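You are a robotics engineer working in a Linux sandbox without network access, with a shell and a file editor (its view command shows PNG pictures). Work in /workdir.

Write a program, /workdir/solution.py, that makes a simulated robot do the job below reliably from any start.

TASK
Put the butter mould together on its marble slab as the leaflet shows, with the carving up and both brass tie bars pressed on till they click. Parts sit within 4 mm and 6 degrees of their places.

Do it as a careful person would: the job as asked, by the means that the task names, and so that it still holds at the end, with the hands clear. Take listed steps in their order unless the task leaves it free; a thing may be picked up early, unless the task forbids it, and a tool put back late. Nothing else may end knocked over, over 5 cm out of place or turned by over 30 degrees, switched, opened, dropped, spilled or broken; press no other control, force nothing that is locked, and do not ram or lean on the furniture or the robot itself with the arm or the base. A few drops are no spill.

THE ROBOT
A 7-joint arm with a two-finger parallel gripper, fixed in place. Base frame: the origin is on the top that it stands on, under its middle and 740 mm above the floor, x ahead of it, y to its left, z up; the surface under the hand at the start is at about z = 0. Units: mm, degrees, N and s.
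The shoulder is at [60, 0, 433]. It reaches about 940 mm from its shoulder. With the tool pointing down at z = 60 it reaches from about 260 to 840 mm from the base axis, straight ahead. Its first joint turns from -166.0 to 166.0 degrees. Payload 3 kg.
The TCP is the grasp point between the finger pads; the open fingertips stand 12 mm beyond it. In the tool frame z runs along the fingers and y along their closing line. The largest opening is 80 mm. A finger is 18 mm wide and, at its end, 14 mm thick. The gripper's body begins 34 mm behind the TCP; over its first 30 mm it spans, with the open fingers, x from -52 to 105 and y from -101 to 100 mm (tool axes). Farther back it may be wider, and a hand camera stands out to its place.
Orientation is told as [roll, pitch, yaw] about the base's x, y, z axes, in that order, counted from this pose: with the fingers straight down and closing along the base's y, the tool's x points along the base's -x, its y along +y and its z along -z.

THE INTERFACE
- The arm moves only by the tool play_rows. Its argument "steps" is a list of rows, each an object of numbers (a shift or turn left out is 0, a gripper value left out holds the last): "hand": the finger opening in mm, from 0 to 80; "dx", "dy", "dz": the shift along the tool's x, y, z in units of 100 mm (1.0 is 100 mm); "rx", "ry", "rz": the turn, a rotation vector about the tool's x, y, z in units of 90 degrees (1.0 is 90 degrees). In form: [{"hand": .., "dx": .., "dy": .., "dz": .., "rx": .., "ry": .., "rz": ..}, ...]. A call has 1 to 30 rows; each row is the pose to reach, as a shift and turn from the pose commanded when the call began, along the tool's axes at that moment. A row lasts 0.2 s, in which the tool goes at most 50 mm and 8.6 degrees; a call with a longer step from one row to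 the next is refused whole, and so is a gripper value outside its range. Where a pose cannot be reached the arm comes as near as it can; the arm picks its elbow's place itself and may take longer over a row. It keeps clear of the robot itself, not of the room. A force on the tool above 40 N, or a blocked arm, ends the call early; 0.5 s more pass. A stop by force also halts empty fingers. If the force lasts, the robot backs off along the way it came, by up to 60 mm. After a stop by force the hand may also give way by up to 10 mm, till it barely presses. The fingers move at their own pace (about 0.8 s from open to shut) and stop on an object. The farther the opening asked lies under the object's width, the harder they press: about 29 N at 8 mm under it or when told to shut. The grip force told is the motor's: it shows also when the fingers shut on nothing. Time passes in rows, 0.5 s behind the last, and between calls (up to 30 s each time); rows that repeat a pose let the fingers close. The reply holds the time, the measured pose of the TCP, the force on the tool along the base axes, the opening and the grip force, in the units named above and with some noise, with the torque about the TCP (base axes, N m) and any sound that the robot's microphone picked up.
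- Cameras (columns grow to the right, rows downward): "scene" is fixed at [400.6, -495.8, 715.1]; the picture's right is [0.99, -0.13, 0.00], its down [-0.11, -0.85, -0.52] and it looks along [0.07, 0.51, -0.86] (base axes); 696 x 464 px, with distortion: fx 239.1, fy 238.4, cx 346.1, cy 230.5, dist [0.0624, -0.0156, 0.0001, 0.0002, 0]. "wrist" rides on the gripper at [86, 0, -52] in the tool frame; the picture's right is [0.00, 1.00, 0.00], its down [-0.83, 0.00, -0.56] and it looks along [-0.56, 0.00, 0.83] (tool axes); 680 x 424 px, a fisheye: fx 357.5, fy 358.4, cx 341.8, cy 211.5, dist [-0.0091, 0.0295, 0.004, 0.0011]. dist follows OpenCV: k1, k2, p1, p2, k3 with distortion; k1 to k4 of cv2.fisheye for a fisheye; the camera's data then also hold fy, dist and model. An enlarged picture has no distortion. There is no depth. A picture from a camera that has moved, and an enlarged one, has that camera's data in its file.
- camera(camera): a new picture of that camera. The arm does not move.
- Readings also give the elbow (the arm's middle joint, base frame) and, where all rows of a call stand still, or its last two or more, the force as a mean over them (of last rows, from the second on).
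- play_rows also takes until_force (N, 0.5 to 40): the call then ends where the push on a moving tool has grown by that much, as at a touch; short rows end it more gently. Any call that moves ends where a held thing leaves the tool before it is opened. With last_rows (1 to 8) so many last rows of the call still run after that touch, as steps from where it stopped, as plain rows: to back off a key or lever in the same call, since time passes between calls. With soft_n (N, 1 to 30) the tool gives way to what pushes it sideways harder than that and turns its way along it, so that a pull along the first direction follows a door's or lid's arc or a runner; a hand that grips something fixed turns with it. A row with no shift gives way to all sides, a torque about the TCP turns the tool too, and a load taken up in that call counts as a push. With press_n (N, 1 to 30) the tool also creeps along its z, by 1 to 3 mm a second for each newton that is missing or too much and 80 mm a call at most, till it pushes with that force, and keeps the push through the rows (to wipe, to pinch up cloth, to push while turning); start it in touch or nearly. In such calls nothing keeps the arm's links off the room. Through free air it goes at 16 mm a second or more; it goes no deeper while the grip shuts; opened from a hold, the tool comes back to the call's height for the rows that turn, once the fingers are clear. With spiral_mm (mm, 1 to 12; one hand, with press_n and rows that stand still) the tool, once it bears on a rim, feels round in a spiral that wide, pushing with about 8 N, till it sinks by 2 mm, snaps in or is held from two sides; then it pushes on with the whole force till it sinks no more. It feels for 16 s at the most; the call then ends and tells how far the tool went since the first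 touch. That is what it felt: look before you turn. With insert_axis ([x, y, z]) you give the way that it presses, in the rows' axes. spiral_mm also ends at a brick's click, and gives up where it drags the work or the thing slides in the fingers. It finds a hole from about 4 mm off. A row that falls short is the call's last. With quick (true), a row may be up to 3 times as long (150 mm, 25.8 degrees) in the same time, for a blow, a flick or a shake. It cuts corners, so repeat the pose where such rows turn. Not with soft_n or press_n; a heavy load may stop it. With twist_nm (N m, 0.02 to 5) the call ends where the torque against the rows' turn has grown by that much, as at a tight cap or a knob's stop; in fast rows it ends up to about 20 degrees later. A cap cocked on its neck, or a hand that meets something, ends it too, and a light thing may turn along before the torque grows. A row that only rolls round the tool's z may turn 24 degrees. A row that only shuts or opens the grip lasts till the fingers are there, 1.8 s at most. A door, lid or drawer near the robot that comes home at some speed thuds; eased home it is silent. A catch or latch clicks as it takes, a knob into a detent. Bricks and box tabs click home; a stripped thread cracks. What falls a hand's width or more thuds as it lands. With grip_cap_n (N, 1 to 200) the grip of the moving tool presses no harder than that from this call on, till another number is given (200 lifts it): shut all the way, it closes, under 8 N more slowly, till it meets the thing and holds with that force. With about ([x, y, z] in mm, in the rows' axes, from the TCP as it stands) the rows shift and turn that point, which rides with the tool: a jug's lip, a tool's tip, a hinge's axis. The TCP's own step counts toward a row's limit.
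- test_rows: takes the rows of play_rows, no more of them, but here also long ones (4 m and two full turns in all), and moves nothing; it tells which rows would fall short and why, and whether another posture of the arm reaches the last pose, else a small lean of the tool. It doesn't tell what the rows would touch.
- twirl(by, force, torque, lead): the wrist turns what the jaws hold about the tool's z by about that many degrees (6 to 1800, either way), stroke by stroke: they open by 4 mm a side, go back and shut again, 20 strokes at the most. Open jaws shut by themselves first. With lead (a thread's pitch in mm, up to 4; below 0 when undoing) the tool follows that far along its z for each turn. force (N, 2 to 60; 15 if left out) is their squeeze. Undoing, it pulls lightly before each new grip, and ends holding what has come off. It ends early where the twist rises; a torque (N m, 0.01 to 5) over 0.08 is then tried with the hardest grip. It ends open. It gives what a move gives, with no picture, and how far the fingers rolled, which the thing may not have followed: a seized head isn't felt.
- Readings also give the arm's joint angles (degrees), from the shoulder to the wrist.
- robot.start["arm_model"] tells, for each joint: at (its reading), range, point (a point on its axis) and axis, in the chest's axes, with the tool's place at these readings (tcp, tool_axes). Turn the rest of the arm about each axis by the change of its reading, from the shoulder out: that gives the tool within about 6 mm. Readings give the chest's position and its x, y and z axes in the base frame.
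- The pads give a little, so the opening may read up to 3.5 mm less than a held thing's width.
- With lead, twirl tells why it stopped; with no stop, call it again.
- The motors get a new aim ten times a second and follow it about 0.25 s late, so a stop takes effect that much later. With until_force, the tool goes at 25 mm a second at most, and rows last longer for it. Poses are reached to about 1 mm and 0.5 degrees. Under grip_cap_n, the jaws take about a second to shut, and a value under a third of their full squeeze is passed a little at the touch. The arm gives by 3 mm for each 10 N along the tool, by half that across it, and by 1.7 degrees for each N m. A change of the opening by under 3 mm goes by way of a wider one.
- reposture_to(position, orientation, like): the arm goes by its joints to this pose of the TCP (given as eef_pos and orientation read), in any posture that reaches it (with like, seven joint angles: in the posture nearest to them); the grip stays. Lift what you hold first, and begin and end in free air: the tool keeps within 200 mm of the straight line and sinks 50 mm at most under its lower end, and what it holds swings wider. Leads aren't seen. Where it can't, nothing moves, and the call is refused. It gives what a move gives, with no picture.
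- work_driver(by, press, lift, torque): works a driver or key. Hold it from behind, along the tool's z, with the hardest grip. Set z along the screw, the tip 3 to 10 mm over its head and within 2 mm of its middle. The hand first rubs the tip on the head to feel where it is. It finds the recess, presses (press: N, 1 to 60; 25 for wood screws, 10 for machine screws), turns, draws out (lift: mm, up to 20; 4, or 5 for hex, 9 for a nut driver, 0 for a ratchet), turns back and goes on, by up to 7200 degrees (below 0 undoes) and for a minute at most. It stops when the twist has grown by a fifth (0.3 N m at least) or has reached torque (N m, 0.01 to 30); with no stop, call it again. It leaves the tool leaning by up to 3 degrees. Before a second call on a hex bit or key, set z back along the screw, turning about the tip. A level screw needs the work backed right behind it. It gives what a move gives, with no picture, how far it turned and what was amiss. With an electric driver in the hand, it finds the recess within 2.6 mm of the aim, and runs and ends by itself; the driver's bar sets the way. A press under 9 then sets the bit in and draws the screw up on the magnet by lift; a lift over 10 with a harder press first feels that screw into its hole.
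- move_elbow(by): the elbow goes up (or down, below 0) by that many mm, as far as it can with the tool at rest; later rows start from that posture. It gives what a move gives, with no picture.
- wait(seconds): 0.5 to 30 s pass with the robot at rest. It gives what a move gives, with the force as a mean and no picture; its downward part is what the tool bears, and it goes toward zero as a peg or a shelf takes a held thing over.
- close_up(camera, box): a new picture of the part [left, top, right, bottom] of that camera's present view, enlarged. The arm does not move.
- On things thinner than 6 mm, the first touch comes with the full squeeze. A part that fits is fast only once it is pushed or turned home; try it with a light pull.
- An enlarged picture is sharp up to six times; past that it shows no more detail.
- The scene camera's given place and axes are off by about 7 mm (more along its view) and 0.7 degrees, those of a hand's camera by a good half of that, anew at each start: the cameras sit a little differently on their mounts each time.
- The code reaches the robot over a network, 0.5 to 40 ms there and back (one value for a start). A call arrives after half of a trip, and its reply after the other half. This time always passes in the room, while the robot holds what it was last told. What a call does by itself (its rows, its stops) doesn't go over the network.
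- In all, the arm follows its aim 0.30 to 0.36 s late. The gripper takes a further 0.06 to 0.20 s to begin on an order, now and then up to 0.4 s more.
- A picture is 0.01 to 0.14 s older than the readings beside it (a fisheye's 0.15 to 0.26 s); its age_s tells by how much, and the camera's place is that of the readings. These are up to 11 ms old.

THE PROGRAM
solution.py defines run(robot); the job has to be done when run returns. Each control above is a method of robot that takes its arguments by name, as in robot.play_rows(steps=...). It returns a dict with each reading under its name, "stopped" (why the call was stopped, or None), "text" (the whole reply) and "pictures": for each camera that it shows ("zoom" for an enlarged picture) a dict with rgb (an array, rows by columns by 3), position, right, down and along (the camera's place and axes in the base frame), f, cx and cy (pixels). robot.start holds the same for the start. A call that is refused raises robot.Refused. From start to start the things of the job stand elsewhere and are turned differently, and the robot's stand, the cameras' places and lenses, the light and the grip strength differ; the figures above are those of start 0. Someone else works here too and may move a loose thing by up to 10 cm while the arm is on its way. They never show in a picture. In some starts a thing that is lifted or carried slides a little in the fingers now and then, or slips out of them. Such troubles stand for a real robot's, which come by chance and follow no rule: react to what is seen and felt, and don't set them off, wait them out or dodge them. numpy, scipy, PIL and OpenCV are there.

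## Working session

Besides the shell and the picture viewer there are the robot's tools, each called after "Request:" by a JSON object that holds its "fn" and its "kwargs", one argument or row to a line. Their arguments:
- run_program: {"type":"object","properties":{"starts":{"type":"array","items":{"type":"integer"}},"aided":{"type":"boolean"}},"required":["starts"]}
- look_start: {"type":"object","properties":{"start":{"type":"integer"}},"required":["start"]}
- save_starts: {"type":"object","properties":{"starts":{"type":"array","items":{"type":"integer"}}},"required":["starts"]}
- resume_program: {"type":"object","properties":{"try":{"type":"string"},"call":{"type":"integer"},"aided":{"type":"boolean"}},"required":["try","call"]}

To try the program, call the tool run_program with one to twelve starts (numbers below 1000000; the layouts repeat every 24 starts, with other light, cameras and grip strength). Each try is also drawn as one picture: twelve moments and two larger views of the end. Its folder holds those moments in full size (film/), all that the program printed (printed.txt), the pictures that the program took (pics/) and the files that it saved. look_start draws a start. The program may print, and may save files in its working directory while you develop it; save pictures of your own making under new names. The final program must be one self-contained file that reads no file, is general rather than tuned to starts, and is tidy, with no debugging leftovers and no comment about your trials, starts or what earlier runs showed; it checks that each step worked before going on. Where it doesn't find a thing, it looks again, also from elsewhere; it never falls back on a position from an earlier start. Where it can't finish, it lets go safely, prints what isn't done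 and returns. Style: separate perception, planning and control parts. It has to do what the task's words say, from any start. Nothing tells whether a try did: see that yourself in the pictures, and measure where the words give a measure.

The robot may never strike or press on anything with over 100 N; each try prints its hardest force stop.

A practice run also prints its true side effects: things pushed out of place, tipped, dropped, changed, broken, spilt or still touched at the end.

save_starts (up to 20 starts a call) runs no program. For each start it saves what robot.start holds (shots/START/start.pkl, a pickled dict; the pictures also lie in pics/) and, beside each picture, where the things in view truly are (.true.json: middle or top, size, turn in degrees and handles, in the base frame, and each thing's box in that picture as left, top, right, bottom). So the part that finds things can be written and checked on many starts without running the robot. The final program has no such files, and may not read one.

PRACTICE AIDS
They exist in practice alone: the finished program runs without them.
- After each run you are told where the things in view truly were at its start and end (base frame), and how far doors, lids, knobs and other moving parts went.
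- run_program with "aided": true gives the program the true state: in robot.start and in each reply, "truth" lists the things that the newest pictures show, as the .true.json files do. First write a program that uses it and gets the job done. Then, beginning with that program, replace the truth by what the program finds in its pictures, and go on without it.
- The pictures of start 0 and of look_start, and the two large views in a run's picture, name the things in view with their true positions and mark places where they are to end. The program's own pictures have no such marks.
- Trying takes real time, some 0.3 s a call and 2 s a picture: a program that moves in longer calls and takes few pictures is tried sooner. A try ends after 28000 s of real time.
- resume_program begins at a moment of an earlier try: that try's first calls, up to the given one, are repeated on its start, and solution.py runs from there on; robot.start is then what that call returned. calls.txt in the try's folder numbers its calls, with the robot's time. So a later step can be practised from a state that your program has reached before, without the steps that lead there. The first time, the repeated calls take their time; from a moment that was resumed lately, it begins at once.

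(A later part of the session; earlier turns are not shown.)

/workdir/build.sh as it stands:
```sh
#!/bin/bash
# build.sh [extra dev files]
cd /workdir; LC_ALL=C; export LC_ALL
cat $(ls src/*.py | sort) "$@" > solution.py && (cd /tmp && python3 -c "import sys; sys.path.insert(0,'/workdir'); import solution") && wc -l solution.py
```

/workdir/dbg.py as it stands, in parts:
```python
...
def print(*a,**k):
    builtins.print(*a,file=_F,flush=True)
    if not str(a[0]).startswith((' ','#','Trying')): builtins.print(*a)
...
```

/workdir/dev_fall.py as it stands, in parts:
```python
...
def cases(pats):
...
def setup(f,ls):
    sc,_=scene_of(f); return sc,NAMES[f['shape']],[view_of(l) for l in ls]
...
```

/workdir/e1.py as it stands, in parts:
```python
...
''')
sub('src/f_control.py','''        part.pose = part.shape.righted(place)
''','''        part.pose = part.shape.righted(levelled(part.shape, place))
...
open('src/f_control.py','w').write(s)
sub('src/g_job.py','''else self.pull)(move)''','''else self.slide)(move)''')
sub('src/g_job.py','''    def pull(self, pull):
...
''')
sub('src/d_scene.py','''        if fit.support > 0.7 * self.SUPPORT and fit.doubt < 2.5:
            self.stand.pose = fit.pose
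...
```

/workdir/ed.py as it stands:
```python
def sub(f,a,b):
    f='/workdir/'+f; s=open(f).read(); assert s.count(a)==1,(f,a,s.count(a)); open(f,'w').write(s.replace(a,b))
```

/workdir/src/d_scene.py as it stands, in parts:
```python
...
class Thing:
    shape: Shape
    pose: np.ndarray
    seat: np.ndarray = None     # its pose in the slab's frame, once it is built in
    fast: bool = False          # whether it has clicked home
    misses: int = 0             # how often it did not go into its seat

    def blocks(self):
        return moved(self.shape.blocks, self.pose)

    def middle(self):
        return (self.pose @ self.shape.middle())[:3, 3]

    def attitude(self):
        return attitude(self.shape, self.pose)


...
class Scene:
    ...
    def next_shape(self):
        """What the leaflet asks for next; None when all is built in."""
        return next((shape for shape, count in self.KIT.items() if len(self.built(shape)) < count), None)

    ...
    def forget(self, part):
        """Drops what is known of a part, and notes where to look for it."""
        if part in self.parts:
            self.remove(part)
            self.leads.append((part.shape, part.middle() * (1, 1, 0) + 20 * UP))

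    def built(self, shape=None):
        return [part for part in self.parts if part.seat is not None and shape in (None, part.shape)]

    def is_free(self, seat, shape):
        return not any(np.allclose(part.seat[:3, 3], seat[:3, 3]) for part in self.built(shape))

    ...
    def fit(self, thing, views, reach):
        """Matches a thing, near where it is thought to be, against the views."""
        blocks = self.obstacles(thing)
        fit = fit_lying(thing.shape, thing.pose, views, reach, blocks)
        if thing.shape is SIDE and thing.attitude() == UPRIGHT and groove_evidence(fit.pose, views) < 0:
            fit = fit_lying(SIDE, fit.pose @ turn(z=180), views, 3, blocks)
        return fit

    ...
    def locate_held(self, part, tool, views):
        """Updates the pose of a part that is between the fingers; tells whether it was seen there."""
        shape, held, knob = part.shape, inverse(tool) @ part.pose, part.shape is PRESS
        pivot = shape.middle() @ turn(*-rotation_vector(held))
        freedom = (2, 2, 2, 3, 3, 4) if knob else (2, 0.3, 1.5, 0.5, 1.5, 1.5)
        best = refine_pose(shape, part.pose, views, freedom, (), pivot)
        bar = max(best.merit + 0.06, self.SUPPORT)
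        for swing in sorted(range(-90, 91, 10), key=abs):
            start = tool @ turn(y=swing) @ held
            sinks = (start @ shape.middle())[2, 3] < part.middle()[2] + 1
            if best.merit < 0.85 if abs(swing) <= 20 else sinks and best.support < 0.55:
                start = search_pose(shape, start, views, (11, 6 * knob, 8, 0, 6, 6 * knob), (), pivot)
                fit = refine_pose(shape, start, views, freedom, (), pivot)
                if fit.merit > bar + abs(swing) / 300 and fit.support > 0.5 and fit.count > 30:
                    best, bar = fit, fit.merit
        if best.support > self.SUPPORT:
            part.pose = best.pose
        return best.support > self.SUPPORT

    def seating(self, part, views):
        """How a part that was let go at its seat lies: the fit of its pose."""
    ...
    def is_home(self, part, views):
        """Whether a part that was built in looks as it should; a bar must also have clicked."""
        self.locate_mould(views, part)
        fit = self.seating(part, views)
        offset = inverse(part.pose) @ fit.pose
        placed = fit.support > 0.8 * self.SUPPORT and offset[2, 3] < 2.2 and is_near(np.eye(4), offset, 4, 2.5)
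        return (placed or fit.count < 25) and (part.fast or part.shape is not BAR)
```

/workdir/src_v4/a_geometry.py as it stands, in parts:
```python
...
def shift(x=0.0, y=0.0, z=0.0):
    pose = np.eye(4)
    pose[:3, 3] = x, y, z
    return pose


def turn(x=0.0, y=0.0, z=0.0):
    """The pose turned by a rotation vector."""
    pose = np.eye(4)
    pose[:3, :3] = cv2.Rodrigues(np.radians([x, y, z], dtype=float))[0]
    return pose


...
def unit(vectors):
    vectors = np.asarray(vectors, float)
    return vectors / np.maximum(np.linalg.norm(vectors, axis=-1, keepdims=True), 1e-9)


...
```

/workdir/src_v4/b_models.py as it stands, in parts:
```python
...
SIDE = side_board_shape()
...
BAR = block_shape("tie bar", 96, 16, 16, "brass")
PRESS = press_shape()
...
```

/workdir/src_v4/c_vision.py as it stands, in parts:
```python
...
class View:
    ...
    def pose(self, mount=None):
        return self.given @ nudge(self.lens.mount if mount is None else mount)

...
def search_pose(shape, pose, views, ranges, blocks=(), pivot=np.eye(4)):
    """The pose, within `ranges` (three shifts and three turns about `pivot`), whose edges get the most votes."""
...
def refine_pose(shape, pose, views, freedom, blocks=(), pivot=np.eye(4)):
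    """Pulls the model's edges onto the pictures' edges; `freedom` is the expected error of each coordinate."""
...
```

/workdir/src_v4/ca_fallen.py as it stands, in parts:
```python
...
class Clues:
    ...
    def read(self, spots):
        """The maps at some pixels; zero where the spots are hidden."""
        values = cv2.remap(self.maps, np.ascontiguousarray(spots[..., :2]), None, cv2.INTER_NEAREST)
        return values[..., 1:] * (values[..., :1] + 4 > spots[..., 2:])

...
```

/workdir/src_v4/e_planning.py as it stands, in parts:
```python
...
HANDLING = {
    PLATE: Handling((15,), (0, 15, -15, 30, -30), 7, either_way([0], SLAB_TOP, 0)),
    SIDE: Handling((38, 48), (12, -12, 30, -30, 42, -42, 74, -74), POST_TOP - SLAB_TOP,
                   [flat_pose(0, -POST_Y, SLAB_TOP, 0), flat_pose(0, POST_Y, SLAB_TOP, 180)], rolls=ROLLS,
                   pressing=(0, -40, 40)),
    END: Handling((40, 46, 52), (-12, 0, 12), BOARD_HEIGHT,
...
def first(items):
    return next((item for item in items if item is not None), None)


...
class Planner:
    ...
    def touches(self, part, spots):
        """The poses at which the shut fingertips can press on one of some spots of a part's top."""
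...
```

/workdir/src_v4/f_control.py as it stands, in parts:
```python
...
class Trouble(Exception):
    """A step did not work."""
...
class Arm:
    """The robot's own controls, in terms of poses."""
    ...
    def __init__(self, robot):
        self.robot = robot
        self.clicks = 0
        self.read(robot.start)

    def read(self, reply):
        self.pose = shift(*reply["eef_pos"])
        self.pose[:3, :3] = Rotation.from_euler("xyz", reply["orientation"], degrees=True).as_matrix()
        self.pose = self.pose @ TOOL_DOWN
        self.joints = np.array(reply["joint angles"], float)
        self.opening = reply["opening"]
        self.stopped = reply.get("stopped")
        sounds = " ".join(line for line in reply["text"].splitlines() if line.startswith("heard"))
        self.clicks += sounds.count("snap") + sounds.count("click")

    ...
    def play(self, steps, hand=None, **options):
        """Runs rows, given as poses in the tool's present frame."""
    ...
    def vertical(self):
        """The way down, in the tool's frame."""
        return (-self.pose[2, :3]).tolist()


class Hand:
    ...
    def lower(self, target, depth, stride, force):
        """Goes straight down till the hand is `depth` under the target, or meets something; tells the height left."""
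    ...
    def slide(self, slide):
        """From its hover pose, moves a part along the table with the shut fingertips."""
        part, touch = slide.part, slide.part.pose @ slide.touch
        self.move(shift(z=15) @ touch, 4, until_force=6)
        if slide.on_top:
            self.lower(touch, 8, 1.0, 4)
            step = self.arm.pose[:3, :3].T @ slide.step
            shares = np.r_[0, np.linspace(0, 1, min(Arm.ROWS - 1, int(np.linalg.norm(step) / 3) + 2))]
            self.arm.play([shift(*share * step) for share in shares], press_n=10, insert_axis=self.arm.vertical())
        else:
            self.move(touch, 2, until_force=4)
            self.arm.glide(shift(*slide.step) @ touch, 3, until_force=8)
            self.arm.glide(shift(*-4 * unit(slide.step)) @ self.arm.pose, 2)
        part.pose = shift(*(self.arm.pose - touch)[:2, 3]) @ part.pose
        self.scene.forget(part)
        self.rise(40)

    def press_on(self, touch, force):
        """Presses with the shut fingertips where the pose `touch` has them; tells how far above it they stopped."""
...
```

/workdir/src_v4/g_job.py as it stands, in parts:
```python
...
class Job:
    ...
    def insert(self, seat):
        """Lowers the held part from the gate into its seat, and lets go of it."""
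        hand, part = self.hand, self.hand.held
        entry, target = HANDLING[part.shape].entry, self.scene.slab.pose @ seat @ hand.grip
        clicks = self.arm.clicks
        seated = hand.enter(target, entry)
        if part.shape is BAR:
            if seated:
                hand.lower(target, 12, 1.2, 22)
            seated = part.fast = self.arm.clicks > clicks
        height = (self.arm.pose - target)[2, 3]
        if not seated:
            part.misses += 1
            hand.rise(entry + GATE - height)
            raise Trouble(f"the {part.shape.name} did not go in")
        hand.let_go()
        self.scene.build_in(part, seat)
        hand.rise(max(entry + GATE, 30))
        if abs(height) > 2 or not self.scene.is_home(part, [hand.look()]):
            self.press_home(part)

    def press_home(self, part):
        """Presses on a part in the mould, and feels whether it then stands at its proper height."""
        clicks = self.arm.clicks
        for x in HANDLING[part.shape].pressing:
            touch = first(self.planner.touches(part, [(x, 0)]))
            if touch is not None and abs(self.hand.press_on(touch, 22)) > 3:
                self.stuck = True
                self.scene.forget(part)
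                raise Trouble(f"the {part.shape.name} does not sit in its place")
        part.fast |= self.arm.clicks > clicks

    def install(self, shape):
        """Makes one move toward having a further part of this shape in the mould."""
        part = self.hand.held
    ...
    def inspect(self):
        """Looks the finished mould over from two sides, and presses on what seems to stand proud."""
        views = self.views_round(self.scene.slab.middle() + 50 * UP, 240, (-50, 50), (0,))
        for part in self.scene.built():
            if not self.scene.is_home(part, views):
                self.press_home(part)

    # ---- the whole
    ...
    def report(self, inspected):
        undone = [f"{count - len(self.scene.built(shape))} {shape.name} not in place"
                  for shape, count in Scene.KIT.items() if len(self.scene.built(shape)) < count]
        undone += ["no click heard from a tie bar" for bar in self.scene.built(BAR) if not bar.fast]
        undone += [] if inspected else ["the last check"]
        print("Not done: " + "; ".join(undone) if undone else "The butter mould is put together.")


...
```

```bash
cd /workdir && sed -n '104,110p;155,159p' runs/024_start34/calls.txt | cut -c1-420; ls runs/024_start34; sed -n '/def slide/,/def press_on/p' src_v3/f_control.py
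```

```text
104 236.1 s play_rows
105 238.6 s play_rows
106 241.1 s play_rows
107 242.0 s play_rows
108 243.5 s play_rows
109 244.1 s play_rows
110 245.1 s wait
155 364.3 s play_rows
156 367.3 s play_rows
157 369.0 s play_rows
158 371.9 s play_rows
159 373.7 s play_rows
calls.txt
falls.pkl
film
film.png
log.txt
looks.pkl
pics
printed.txt
solution.py
    def slide(self, slide):
        """From its hover pose, moves a part along the table with the shut fingertips."""
        touch = slide.part.pose @ slide.touch
        self.move(shift(z=10) @ touch, 4, until_force=6)
        if slide.on_top:
            self.lower(touch, 6, 1.0, 4)
            down, step = 3 * self.arm.vertical(), self.arm.pose[:3, :3].T @ slide.step[:3, 3]
            shares = np.r_[0, np.linspace(0, 1, min(Arm.ROWS - 1, int(np.linalg.norm(step) / 3) + 2))]
            self.arm.play([shift(*down + share * step) for share in shares])
        else:
            self.move(touch, 2, until_force=4)
            self.arm.glide(slide.step @ touch, 3, until_force=8)
            self.arm.glide(shift(*-4 * unit(slide.step[:3, 3])) @ self.arm.pose, 2)
        slide.part.pose = slide.step @ slide.part.pose
        self.scene.forget(slide.part)
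        self.rise(40)

    def press_on(self, touch, force):
```

View /workdir/runs/024_start34/film.png

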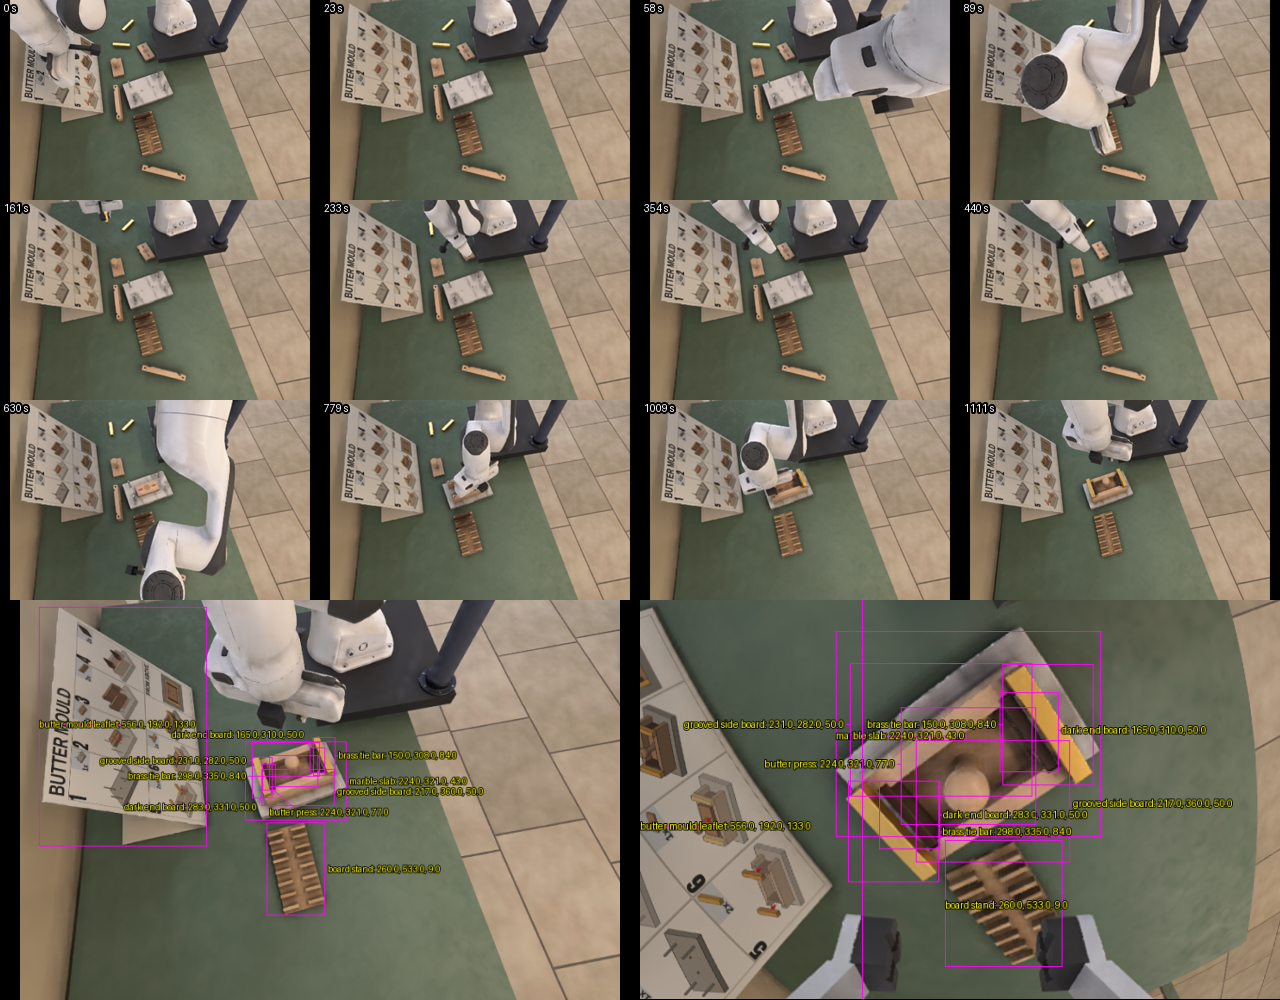

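```bash
cd /workdir && cat > exp1.py <<'EOF'


def run(robot):
    arm=Arm(robot)
    def show(tag):
        d=robot.wait(seconds=0.5); arm.read(d); print(tag,d['eef_pos'],d['orientation'],'F',d['wrist_force'],d['ft_torque'],d['joint angles'])
    show('start')
    step=arm.pose[:3,:3].T@np.array([106.7,-54.8,0])/120*3
    print(arm.vertical(),step)
    for k in range(4):
        rows=[dict(zip(('dx','dy','dz'),(step*i/100).tolist())) for i in range(0,4)]
        d=robot.play_rows(steps=rows,press_n=10,insert_axis=arm.vertical()); arm.read(d)
        print(k,d['eef_pos'],d['orientation'],'F',d['wrist_force'],d['ft_torque'],d['stopped'])
    print(d['text'])
    show('end')
EOF
./build.sh exp1.py
```

```text
2603 solution.py
```

Request:
{"fn": "resume_program", "kwargs": {
  "try": "024_start34",
  "call": 107
}}

```text
start 34: the program ran to its end; ended at 253 s after 6 calls; force stops 0; side effects: bm plate is still touched; picture: runs/025_start34/film.png
truly, at the start (base frame, mm): marble slab middle [224.0, 322.0, 43.0], turned -170.0 degrees; carved plate middle [195.0, 87.0, 8.0], turned -72.0 degrees; grooved side board middle [373.0, 370.0, 26.0], turned -90.0 degrees; dark end board middle [263.0, 502.0, 32.0], turned -85.0 degrees; grooved side board middle [221.0, 702.0, 26.0], turned 157.0 degrees; dark end board middle [267.0, 458.0, 32.0], turned -85.0 degrees; butter press middle [362.0, 158.0, 37.0], turned -86.0 degrees; brass tie bar middle [324.0, 15.0, 8.0], turned 75.0 degrees; brass tie bar middle [269.0, -121.0, 8.0], turned -46.0 degrees; butter mould leaflet middle [556.0, 192.0, 133.0], turned -88.0 degrees; board stand middle [260.0, 530.0, 9.0], turned -85.0 degrees
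truly, at the end (base frame, mm): marble slab middle [224.0, 322.0, 43.0], turned -170.0 degrees; carved plate middle [225.0, 72.0, 8.0], turned -72.0 degrees; grooved side board middle [373.0, 370.0, 26.0], turned -90.0 degrees; dark end board middle [263.0, 502.0, 32.0], turned -85.0 degrees; grooved side board middle [221.0, 702.0, 26.0], turned 157.0 degrees; dark end board middle [267.0, 458.0, 32.0], turned -85.0 degrees; butter press middle [362.0, 158.0, 37.0], turned -86.0 degrees; brass tie bar middle [371.0, -113.0, 8.0], turned 0.0 degrees; brass tie bar middle [269.0, -121.0, 8.0], turned -46.0 degrees; butter mould leaflet middle [556.0, 192.0, 133.0], turned -88.0 degrees
start [204.4, 91.5, 30.4] [0.2, -20.0, -162.3] F [0.4, -0.3, 0.8] [0.03, 0.0, 0.0] [21.0, 37.8, 11.5, 168.8, 22.3, -6.9, -188.1]
[0.34202014332566866, -0.003280139376621631, 0.9396868958568904] [ 1.99656417  2.11867815 -0.71929874]
0 [212.4, 87.7, 30.5] [-0.1, -20.1, -162.3] F [-2.1, 3.2, 8.8] [0.06, 0.01, 0.0] None
1 [220.5, 83.3, 30.6] [-0.1, -20.2, -162.3] F [-4.5, 1.1, 8.3] [0.02, 0.01, -0.01] None
2 [228.3, 79.2, 30.5] [-0.1, -20.2, -162.2] F [-3.8, 2.4, 11.3] [0.01, 0.0, 0.02] None
3 [236.1, 74.9, 30.4] [-0.1, -20.2, -162.3] F [-5.2, 1.4, 12.4] [0.02, 0.05, 0.02] None
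t: 251.6
eef_pos: [236.1, 74.9, 30.4]
orientation: [-0.1, -20.2, -162.3]
wrist_force: [-5.2, 1.4, 12.4]
ft_torque: [0.02, 0.05, 0.02]
opening: 0.0
gripper_force: 19.9
joint angles: [20.2, 35.9, 6.0, 166.3, 19.2, -2.1, -191.1]
elbow: [291.2, 96.1, 640.2]
joints allow a turn about the tool's z of: [350.0, -90.0]
chest position: [0.1, -0.1, 432.8]
chest axes: [[1.0, 0.0, 0.0001], [0.0, 1.0, 0.0], [-0.0001, 0.0, 1.0]]
end [236.1, 74.8, 30.4] [-0.1, -20.2, -162.3] F [-4.8, 2.0, 12.9] [0.02, 0.0, -0.01] [20.2, 35.9, 6.0, 166.3, 19.2, -2.1, -191.1]
```

```bash
cd /workdir && cat > exp1.py <<'EOF'


def run(robot):
    arm=Arm(robot)
    step=arm.pose[:3,:3].T@np.array([106.7,-54.8,0])/120
    def go(n,size,press):
        rows=[dict(zip(('dx','dy','dz'),(step*size*i/100).tolist())) for i in [0]+list(range(n+1))]
        d=robot.play_rows(steps=rows,press_n=press,insert_axis=arm.vertical()); arm.read(d)
        print(n,size,d['t'],d['eef_pos'],'F',d['wrist_force'],d['joint angles'],d['stopped'])
        return d
    d=go(5,4.3,10)
    if d['stopped']: print(d['text'])
    for k in range(6): go(6,2.5,8)
EOF
./build.sh exp1.py
```

```text
2601 solution.py
```

Request:
{"fn": "resume_program", "kwargs": {
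  "try": "024_start34",
  "call": 107
}}

```text
start 34: the program ran to its end; ended at 260 s after 7 calls; force stops 0; side effects: bm plate is still touched; picture: runs/026_start34/film.png
truly, at the start (base frame, mm): marble slab middle [224.0, 322.0, 43.0], turned -170.0 degrees; carved plate middle [195.0, 87.0, 8.0], turned -72.0 degrees; grooved side board middle [373.0, 370.0, 26.0], turned -90.0 degrees; dark end board middle [263.0, 502.0, 32.0], turned -85.0 degrees; grooved side board middle [221.0, 702.0, 26.0], turned 157.0 degrees; dark end board middle [267.0, 458.0, 32.0], turned -85.0 degrees; butter press middle [362.0, 158.0, 37.0], turned -86.0 degrees; brass tie bar middle [324.0, 15.0, 8.0], turned 75.0 degrees; brass tie bar middle [269.0, -121.0, 8.0], turned -46.0 degrees; butter mould leaflet middle [556.0, 192.0, 133.0], turned -88.0 degrees; board stand middle [260.0, 530.0, 9.0], turned -85.0 degrees
truly, at the end (base frame, mm): marble slab middle [224.0, 322.0, 43.0], turned -170.0 degrees; carved plate middle [294.0, 37.0, 8.0], turned -72.0 degrees; grooved side board middle [373.0, 370.0, 26.0], turned -90.0 degrees; dark end board middle [263.0, 502.0, 32.0], turned -85.0 degrees; grooved side board middle [221.0, 702.0, 26.0], turned 157.0 degrees; dark end board middle [267.0, 458.0, 32.0], turned -85.0 degrees; butter press middle [362.0, 158.0, 37.0], turned -86.0 degrees; brass tie bar middle [371.0, -113.0, 8.0], turned 0.0 degrees; brass tie bar middle [269.0, -121.0, 8.0], turned -46.0 degrees; butter mould leaflet middle [556.0, 192.0, 133.0], turned -88.0 degrees
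5 4.3 246.8 [223.7, 81.9, 30.6] F [-4.2, 2.2, 11.4] [20.4, 36.5, 8.2, 167.3, 20.4, -3.8, -190.0] None
6 2.5 249.0 [236.6, 74.6, 30.4] F [-2.4, 1.4, 7.7] [20.3, 35.9, 5.9, 166.2, 19.2, -2.1, -191.1] None
6 2.5 251.3 [250.2, 67.9, 30.6] F [-2.8, 0.9, 7.1] [20.2, 35.4, 3.6, 165.0, 17.9, -0.2, -192.1] None
6 2.5 253.5 [263.6, 61.5, 30.4] F [-3.2, 1.3, 7.7] [20.1, 35.0, 1.6, 163.7, 16.8, 1.5, -193.0] None
6 2.5 255.8 [277.2, 54.3, 30.6] F [-3.0, 2.6, 8.0] [19.9, 34.8, -0.3, 162.3, 15.6, 3.2, -193.8] None
6 2.5 258.1 [290.5, 47.6, 30.6] F [-3.2, 1.3, 8.2] [19.7, 34.6, -2.1, 160.7, 14.3, 5.0, -194.5] None
6 2.5 260.3 [303.9, 40.5, 30.5] F [-2.3, 2.5, 8.1] [19.3, 34.6, -3.7, 159.1, 13.1, 6.7, -195.2] None
```

```bash
cd /workdir && cat > exp1.py <<'EOF'


def run(robot):
    arm=Arm(robot)
    step=arm.pose[:3,:3].T@np.array([106.7,-54.8,0])
    rows=[dict(zip(('dx','dy','dz'),(step*s/100).tolist())) for s in np.r_[0,np.linspace(0,1,29)]]
    d=robot.play_rows(steps=rows,press_n=10,insert_axis=arm.vertical()); arm.read(d)
    print(d['text'])
    d=robot.wait(seconds=0.5); print(d['wrist_force'],d['ft_torque'])
EOF
./build.sh exp1.py
```

```text
2597 solution.py
```

Request:
{"fn": "resume_program", "kwargs": {
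  "try": "024_start34",
  "call": 107
}}

```text
start 34: the program ran to its end; ended at 252 s after 2 calls; force stops 1, the hardest at 40 N; side effects: bm plate is still touched; picture: runs/027_start34/film.png
truly, at the start (base frame, mm): marble slab middle [224.0, 322.0, 43.0], turned -170.0 degrees; carved plate middle [195.0, 87.0, 8.0], turned -72.0 degrees; grooved side board middle [373.0, 370.0, 26.0], turned -90.0 degrees; dark end board middle [263.0, 502.0, 32.0], turned -85.0 degrees; grooved side board middle [221.0, 702.0, 26.0], turned 157.0 degrees; dark end board middle [267.0, 458.0, 32.0], turned -85.0 degrees; butter press middle [362.0, 158.0, 37.0], turned -86.0 degrees; brass tie bar middle [324.0, 15.0, 8.0], turned 75.0 degrees; brass tie bar middle [269.0, -121.0, 8.0], turned -46.0 degrees; butter mould leaflet middle [556.0, 192.0, 133.0], turned -88.0 degrees; board stand middle [260.0, 530.0, 9.0], turned -85.0 degrees
truly, at the end (base frame, mm): marble slab middle [224.0, 322.0, 43.0], turned -170.0 degrees; carved plate middle [287.0, 38.0, 8.0], turned -73.0 degrees; grooved side board middle [373.0, 370.0, 26.0], turned -90.0 degrees; dark end board middle [263.0, 502.0, 32.0], turned -85.0 degrees; grooved side board middle [221.0, 702.0, 26.0], turned 157.0 degrees; dark end board middle [267.0, 458.0, 32.0], turned -85.0 degrees; butter press middle [362.0, 158.0, 37.0], turned -86.0 degrees; brass tie bar middle [371.0, -113.0, 8.0], turned 0.0 degrees; brass tie bar middle [269.0, -121.0, 8.0], turned -46.0 degrees; butter mould leaflet middle [556.0, 192.0, 133.0], turned -88.0 degrees
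t: 251.4
eef_pos: [310.2, 37.3, 30.7]
orientation: [0.0, -20.1, -162.4]
wrist_force: [0.6, -0.3, 6.2]
ft_torque: [-0.03, 0.01, -0.01]
opening: 0.0
gripper_force: 0.0
joint angles: [19.1, 34.6, -4.3, 158.4, 12.8, 7.3, -195.5]
elbow: [294.6, 78.4, 647.5]
joints allow a turn about the tool's z of: [360.0, -70.0]
chest position: [0.1, -0.1, 432.8]
chest axes: [[1.0, 0.0, 0.0], [0.0, 1.0, 0.0], [0.0, 0.0, 1.0]]
stops so far: 1, the hardest at 40 N
stopped in row 30: the force on the tool passed its limit at 40 N (the readings are from after the stop); the commanded pose is now the measured one
[0.7, -0.4, 0.3] [0.03, -0.01, 0.0]
```

```bash
cd /workdir && cat > /tmp/e.py <<'EOF'
from ed import sub
f='src/f_control.py'; g='src/g_job.py'; d='src/d_scene.py'
sub(f,'''        self.clicks = 0
''','''        self.clicks = 0         # how many catches were heard to take, less those heard to come loose
''')
sub(f,'''sounds.count("snap") + sounds.count("click")''','''sounds.count("snap") + sounds.count("click") - sounds.count("pop")''')
sub(f,'''            step = self.arm.pose[:3, :3].T @ slide.step
            shares = np.r_[0, np.linspace(0, 1, min(Arm.ROWS - 1, int(np.linalg.norm(step) / 3) + 2))]
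            self.arm.play([shift(*share * step) for share in shares], press_n=10, insert_axis=self.arm.vertical())
''','''            stride = 2.5 * self.arm.pose[:3, :3].T @ unit(slide.step)
            for _ in range(round(np.linalg.norm(slide.step) / 15)):
                rows = [shift(*count * stride) for count in (0, 0, 1, 2, 3, 4, 5, 6)]
                self.arm.play(rows, press_n=8, insert_axis=self.arm.vertical())
''')
sub(g,'''            if seated:
                hand.lower(target, 12, 1.2, 22)
            seated = part.fast = self.arm.clicks > clicks
''','''            for force in (14, 21, 28):
                if seated and self.arm.clicks == clicks:
                    hand.lower(target, 12, 1.0, force)
            seated = self.arm.clicks > clicks
''')
sub(g,'''        clicks = self.arm.clicks
        for x in HANDLING[part.shape].pressing:
            touch = first(self.planner.touches(part, [(x, 0)]))
            if touch is not None and abs(self.hand.press_on(touch, 22)) > 3:
                self.stuck = True
                self.scene.forget(part)
                raise Trouble(f"the {part.shape.name} does not sit in its place")
        part.fast |= self.arm.clicks > clicks
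''','''        for x in HANDLING[part.shape].pressing:
            touch = first(self.planner.touches(part, [(x, 0)]))
            if touch is not None and not -5 < self.hand.press_on(touch, 22) + self.scene.slab.pose[2, 3] < 3:
                self.stuck = True
                self.scene.forget(part)
                raise Trouble(f"the {part.shape.name} does not sit in its place")

    def bars_fast(self):
        return self.arm.clicks >= len(self.scene.built(BAR))
''')
sub(g,'''            if not self.scene.is_home(part, views):
                self.press_home(part)
''','''            if not self.scene.is_home(part, views) or (part.shape is BAR and not self.bars_fast()):
                self.press_home(part)
''')
sub(g,'''        undone += ["no click heard from a tie bar" for bar in self.scene.built(BAR) if not bar.fast]
''','''        undone += [] if self.bars_fast() else ["a tie bar has not clicked"]
''')
sub(d,'''    fast: bool = False          # whether it has clicked home
''','')
sub(d,'''looks as it should; a bar must also have clicked."""''','''looks as it should."""''')
sub(d,'''        return (placed or fit.count < 25) and (part.fast or part.shape is not BAR)
''','''        return placed or fit.count < 25
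''')
EOF
python3 /tmp/e.py; grep -n "\.fast" src/*.py dbg.py dev*.py; export OMP_NUM_THREADS=1 OPENBLAS_NUM_THREADS=1; W=200 ./lg.sh 024_start25 205 300 | grep -v mould; python3 t7.py runs/024_start25 220 280
```

```text
#213 t434 insert(P([ 0. -39. 24.] 0))
 seating [ 0.2 0. -0. -0.8 -0.1 -0. ] sup 0.89 n210 d1.0
#222 t454 take(G(side board at [223.4 684.3] grip [12. -0. 38.] [ 0. 0. 180.] roll 0))
 side board -> True [-0.5 0.2 0. -0. 0. 0.1] sup 0.95 n224 d0.2
#234 t479 line_up(P([ 0. 39. 24.] 180))
 side board -> False [0. 0. 0. 0. 0. 0.] nofit 0.25/1.1 0.18/1.7
 side board -> False [0. 0. 0. 0. 0. 0.] nofit 0.23/1.3 0.21/1.8
#255 t505 insert(P([ 0. 39. 24.] 180))
#259 t515 feel_in()
 #260 play_rows pos [215.9, 277.4, 79.3] op 17.7: the tool went since the first touch: [-0.5, 0.5, -2.3] | stopped in row 3: it sank and bears again, or is held from two sides; 
Trying again: the side board did not go in
#262 t534 line_up(P([ 0. 39. 24.] 180))
 side board -> True [ 2.2 -0. -14.1 -0.1 0.3 -0.2] sup 0.61 n116 d0.8
 side board -> True [-0.4 -0.1 -3. 0.1 -0.8 -0.2] sup 0.84 n123 d0.6
 side board -> True [ 0.5 -0. -0.1 0.1 -0.2 -0. ] sup 0.84 n135 d0.6
#287 t558 insert(P([ 0. 39. 24.] 180))
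 seating [-0.2 0.1 0.8 -0.1 -0.1 -0.2] sup 0.90 n206 d1.1
#296 t578 take(G(end board at [266.3 462.3] grip [-12. 0. 40.] [ 0. 0. 180.] roll 0))
 end board -> True [-0.6 0.1 -0. 0. -0. 0.6] sup 0.61 n87 d0.5
222 ['g', 'insert'] [260.6 212.  127.9]
228 ['sight', 'look_from'] [233.3 682.7 122.8]
240 ['line_up', 'look_at_held'] [216.1 276.9 158.8]
249 ['line_up', 'look_at_held'] [216.  276.7 128.4]
265 ['line_up', 'look_at_held'] [214.3 276.7 159.1]
274 ['line_up', 'look_at_held'] [217.  276.5 142. ]
```

View /workdir/v/a.png

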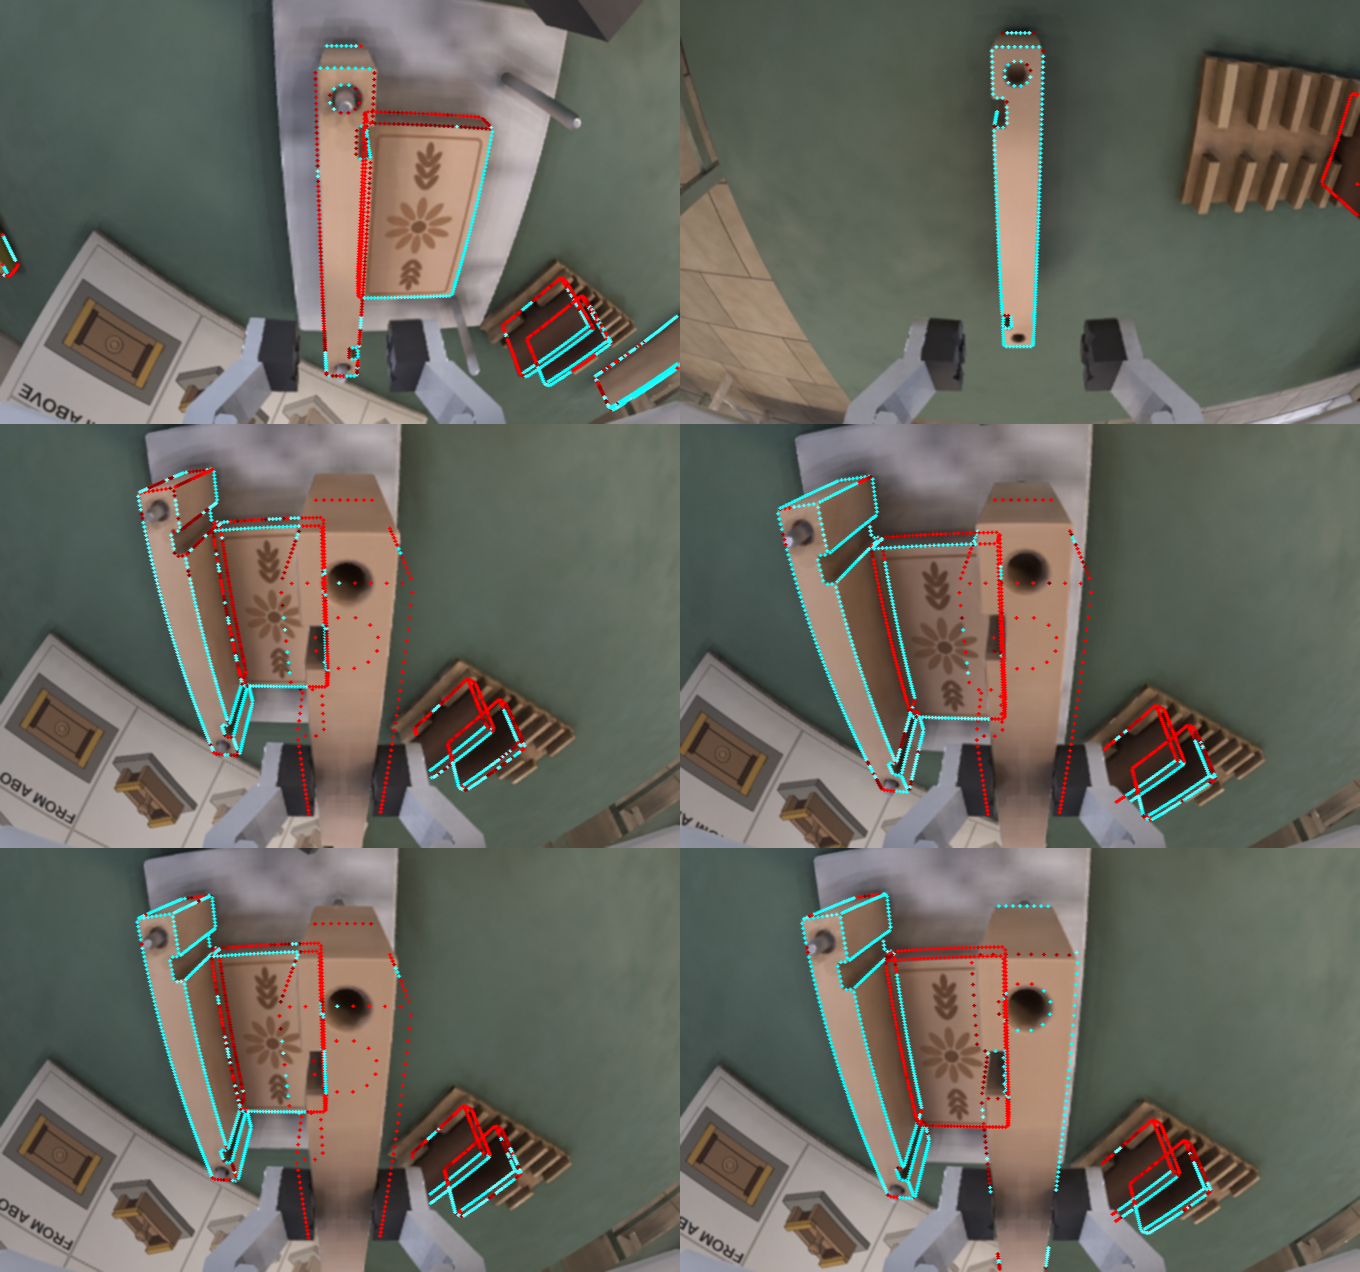

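```bash
cd /workdir && cat > /tmp/e.py <<'EOF'
from ed import sub
d='src/d_scene.py'
sub(d,'''        for swing in sorted(range(-90, 91, 10), key=abs):
            start = tool @ turn(y=swing) @ held
            sinks = (start @ shape.middle())[2, 3] < part.middle()[2] + 1
            if best.merit < 0.85 if abs(swing) <= 20 else sinks and best.support < 0.55:
                start = search_pose(shape, start, views, (11, 6 * knob, 8, 0, 6, 6 * knob), (), pivot)
                fit = refine_pose(shape, start, views, freedom, (), pivot)
                if fit.merit > bar + abs(swing) / 300 and fit.support > 0.5 and fit.count > 30:
                    best, bar = fit, fit.merit
''','''        slips = [(0, 0, swing) for swing in range(-90, 91, 10)]
        slips += [(x, z, 0) for x in (0, 21, -21) for z in (0, 14, 27) if x or z]
        for x, z, swing in sorted(slips, key=np.linalg.norm):
            start, size = tool @ shift(x, 0, z) @ turn(y=swing) @ held, np.linalg.norm((x, z, swing))
            sinks = (start @ shape.middle())[2, 3] < part.middle()[2] + 1
            if best.merit < 0.85 if size <= 20 else sinks and best.support < 0.55:
                start = search_pose(shape, start, views, (11, 6 * knob, 8, 0, 6, 6 * knob), (), pivot)
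                fit = refine_pose(shape, start, views, freedom, (), pivot)
                if fit.merit > bar + size / 300 and fit.support > 0.5 and fit.count > 30:
                    best, bar = fit, fit.merit
''')
EOF
python3 /tmp/e.py; export OMP_NUM_THREADS=1 OPENBLAS_NUM_THREADS=1; time python3 dev_reg.py /tmp/r.pkl '02[0-4]*' 2>&1 | cut -c1-150
cat > dev_seat.py <<'EOF'
from dev_fall import *
for run,i,f,ls,tr in cases(sys.argv[1:]):
    sc,sh,views=setup(f,ls)
    if sh is not sc.next_shape() or np.linalg.norm((f['place']-sc.slab.middle())[:2])>200: continue
    out=[]
    for seat in HANDLING[sh].seats[::2 if sh is not SIDE else 1]:
        if sc.is_free(seat,sh):
            fit=sc.seating(Thing(sh,sc.slab.pose@seat,seat),views); c=centre=(sc.slab.pose@seat@(shift(z=37) if sh is PRESS else sh.middle()))[:3,3]
            out.append('%.2f/%.2f n%d %s'%(fit.support,fit.merit,fit.count,'IN' if tr and np.linalg.norm(c-tr['centre'])<6 else ''))
    print(run,i,sh.name,out)
EOF
python3 dev_seat.py '02[0-4]*' | awk '{k=$1 $3; c[k]++; if (c[k]<=4) print}'
```

```text
hover butter press 24 fail 0 rms [0.8 1.  0. ] >3.5: 0
hover carved plate 58 fail 3 rms [1.1 0.9 0.7] >3.5: 2
hover end board 64 fail 4 rms [0.9 1.  0.5] >3.5: 0
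hover side board 114 fail 3 rms [1.1 0.8 0.6] >3.5: 1
hover tie bar 59 fail 0 rms [0.9 0.9 0. ] >3.5: 0
held butter press 45 fail 1 rms [3.3 0.9 4.4] >3.5: 1
held carved plate 86 fail 6 rms [1.1 0.8 0.7] >3.5: 1
held end board 96 fail 0 rms [1.9 0.5 1.2] >3.5: 5
held side board 132 fail 0 rms [0.9 0.6 0.6] >3.5: 0
held tie bar 109 fail 0 rms [1.3 0.6 1. ] >3.5: 3
020_start4 346 held tie bar True [ 6.3 -1.1 -0.4] 
020_start4 499 held butter press False [ 1.7 -0.2  1.7] 
020_start4 550 held butter press True [-21.   -1.4 -28.9] 
021_start14 197 hover side board True [7.  0.  1.2] s0.59 d0.2
023_start14 382 hover end board False [ 3.9 -5.  -0. ] s0.40 d1.6
023_start15 163 hover side board False [ 0.  -0.3 -1.1] s0.81 d3.6
023_start16 192 hover side board False [ 0.  -0.4  0.4] s0.80 d3.8
023_start18 203 hover side board False [ 0.  -0.5  1. ] s0.73 d4.4
023_start18 393 held end board True [-2.7 -0.6 -3.6] 
023_start21 88 held carved plate True [-4.8  0.3  1.4] 
023_start22 117 hover carved plate True [-0.7 -0.3 -4. ] s0.57 d0.2
023_start23 336 held tie bar True [ 3.  -0.1 -5.5] 
023_start23 340 held tie bar True [0.8 0.5 5.4] 
024_start38 334 hover end board False [ 0.  -3.  -0.5] s0.66 d4.9
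024_start38 361 hover end board False [ 0.   2.5 -1.3] s0.75 d4.9
024_start38 520 held end board True [10.1 -0.1 -2.4] 
024_start38 563 hover end board False [0.  1.5 0.7] s0.79 d4.6
024_start43 84 hover carved plate False [-1.1 -1.   0. ] s0.00 dinf
020_start0 7 tie bar ['0.07/0.07 n428 ']
020_start0 8 tie bar ['0.06/0.06 n482 ']
020_start11 17 side board ['0.08/0.07 n904 ']
020_start7 27 side board ['0.09/0.09 n600 ']
020_start7 28 side board ['0.07/0.08 n835 ']
020_start7 29 end board ['0.08/0.18 n178 ', '0.26/0.30 n122 ']
020_start7 33 end board ['0.14/0.17 n134 ']
020_start7 41 end board ['0.14/0.19 n185 ']
021_start14 0 carved plate ['0.83/0.83 n528 IN']
021_start14 1 carved plate ['0.83/0.83 n852 IN']
021_start15 0 side board ['0.07/0.07 n862 ', '0.06/0.06 n783 ']
021_start15 1 side board ['0.07/0.07 n1434 ', '0.05/0.06 n1259 ']
021_start16 2 side board ['0.19/0.18 n741 ', '0.05/0.05 n679 ']
021_start16 3 side board ['0.09/0.09 n659 ']
021_start16 4 side board ['0.13/0.11 n964 ']
021_start16 5 side board ['0.17/0.15 n775 ']
021_start16 7 end board ['0.19/0.23 n188 ', '0.12/0.20 n189 ']
021_start7 0 side board ['0.09/0.09 n750 ', '0.05/0.06 n668 ']
021_start7 1 side board ['0.13/0.11 n1035 ', '0.06/0.06 n854 ']
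021_start7 2 side board ['0.14/0.11 n845 ', '0.05/0.05 n671 ']
021_start7 3 side board ['0.14/0.10 n1126 ', '0.05/0.06 n853 ']
023_start10 6 side board ['0.11/0.11 n742 ']
023_start10 7 side board ['0.10/0.10 n813 ']
023_start10 8 side board ['0.11/0.11 n635 ']
023_start10 9 side board ['0.11/0.11 n712 ']
023_start14 3 side board ['0.13/0.09 n991 ', '0.03/0.04 n1021 ']
023_start14 7 tie bar ['0.06/0.06 n375 ', '0.05/0.06 n413 ']
023_start14 8 tie bar ['0.05/0.05 n626 ', '0.04/0.05 n589 ']
023_start14 9 tie bar ['0.06/0.06 n473 ', '0.08/0.08 n327 ']
023_start14 10 tie bar ['0.04/0.05 n722 ', '0.08/0.07 n504 ']
023_start15 0 side board ['0.08/0.08 n848 ', '0.09/0.09 n842 ']
023_start15 1 side board ['0.06/0.06 n1288 ', '0.09/0.09 n1184 ']
023_start15 2 side board ['0.08/0.08 n527 ', '0.15/0.20 n694 ']
023_start15 3 side board ['0.08/0.07 n1089 ', '0.16/0.16 n1064 ']
023_start15 4 end board ['0.13/0.21 n156 ']
023_start15 5 end board ['0.17/0.22 n280 ']
023_start16 4 end board ['0.08/0.16 n118 ']
023_start16 5 end board ['0.10/0.17 n157 ']
023_start17 0 carved plate ['0.84/0.84 n535 IN']
023_start17 1 carved plate ['0.85/0.85 n859 IN']
023_start18 2 side board ['0.16/0.13 n836 ', '0.06/0.05 n671 ']
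023_start18 3 side board ['0.10/0.08 n1216 ', '0.05/0.04 n1194 ']
023_start18 5 end board ['0.11/0.24 n176 ', '0.26/0.28 n122 ']
023_start18 7 end board ['0.22/0.25 n184 ']
023_start20 0 carved plate ['0.05/0.06 n484 ']
023_start20 1 carved plate ['0.04/0.05 n808 ']
023_start20 2 carved plate ['0.05/0.06 n514 ']
023_start20 3 carved plate ['0.04/0.05 n838 ']
023_start21 0 side board ['0.07/0.07 n863 ', '0.09/0.09 n873 ']
023_start22 0 carved plate ['0.20/0.21 n528 ']
023_start22 1 carved plate ['0.17/0.19 n858 ']
023_start23 0 side board ['0.10/0.11 n710 ']
023_start23 2 end board ['0.09/0.10 n154 IN']
023_start23 4 end board ['0.20/0.19 n146 IN']
023_start23 6 end board ['0.16/0.15 n145 IN']
023_start23 8 end board ['0.16/0.15 n134 IN']
024_start29 2 butter press ['0.51/0.52 n337 IN']
024_start29 6 butter press ['0.56/0.56 n313 IN']
024_start29 11 butter press ['0.61/0.62 n288 IN']
024_start29 19 butter press ['0.55/0.56 n256 IN']
024_start35 2 end board ['0.12/0.32 n121 ', '0.13/0.19 n189 ']
024_start35 6 end board ['0.16/0.24 n127 ', '0.13/0.17 n188 ']
024_start35 7 end board ['0.15/0.23 n198 ', '0.20/0.20 n307 ']
024_start35 8 end board ['0.24/0.38 n61 ', '0.18/0.25 n161 ']
024_start38 3 end board ['0.15/0.24 n156 ', '0.12/0.19 n186 ']
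024_start38 4 end board ['0.14/0.23 n235 ', '0.10/0.17 n308 ']
024_start38 5 end board ['0.14/0.24 n72 ', '0.14/0.23 n185 ']
024_start38 6 end board ['0.10/0.27 n133 ', '0.13/0.18 n201 ']
024_start38 10 tie bar ['0.06/0.06 n302 ']
024_start38 11 tie bar ['0.05/0.06 n603 ']
real	1m36.521s
user	3m4.047s
sys	0m3.202s
```

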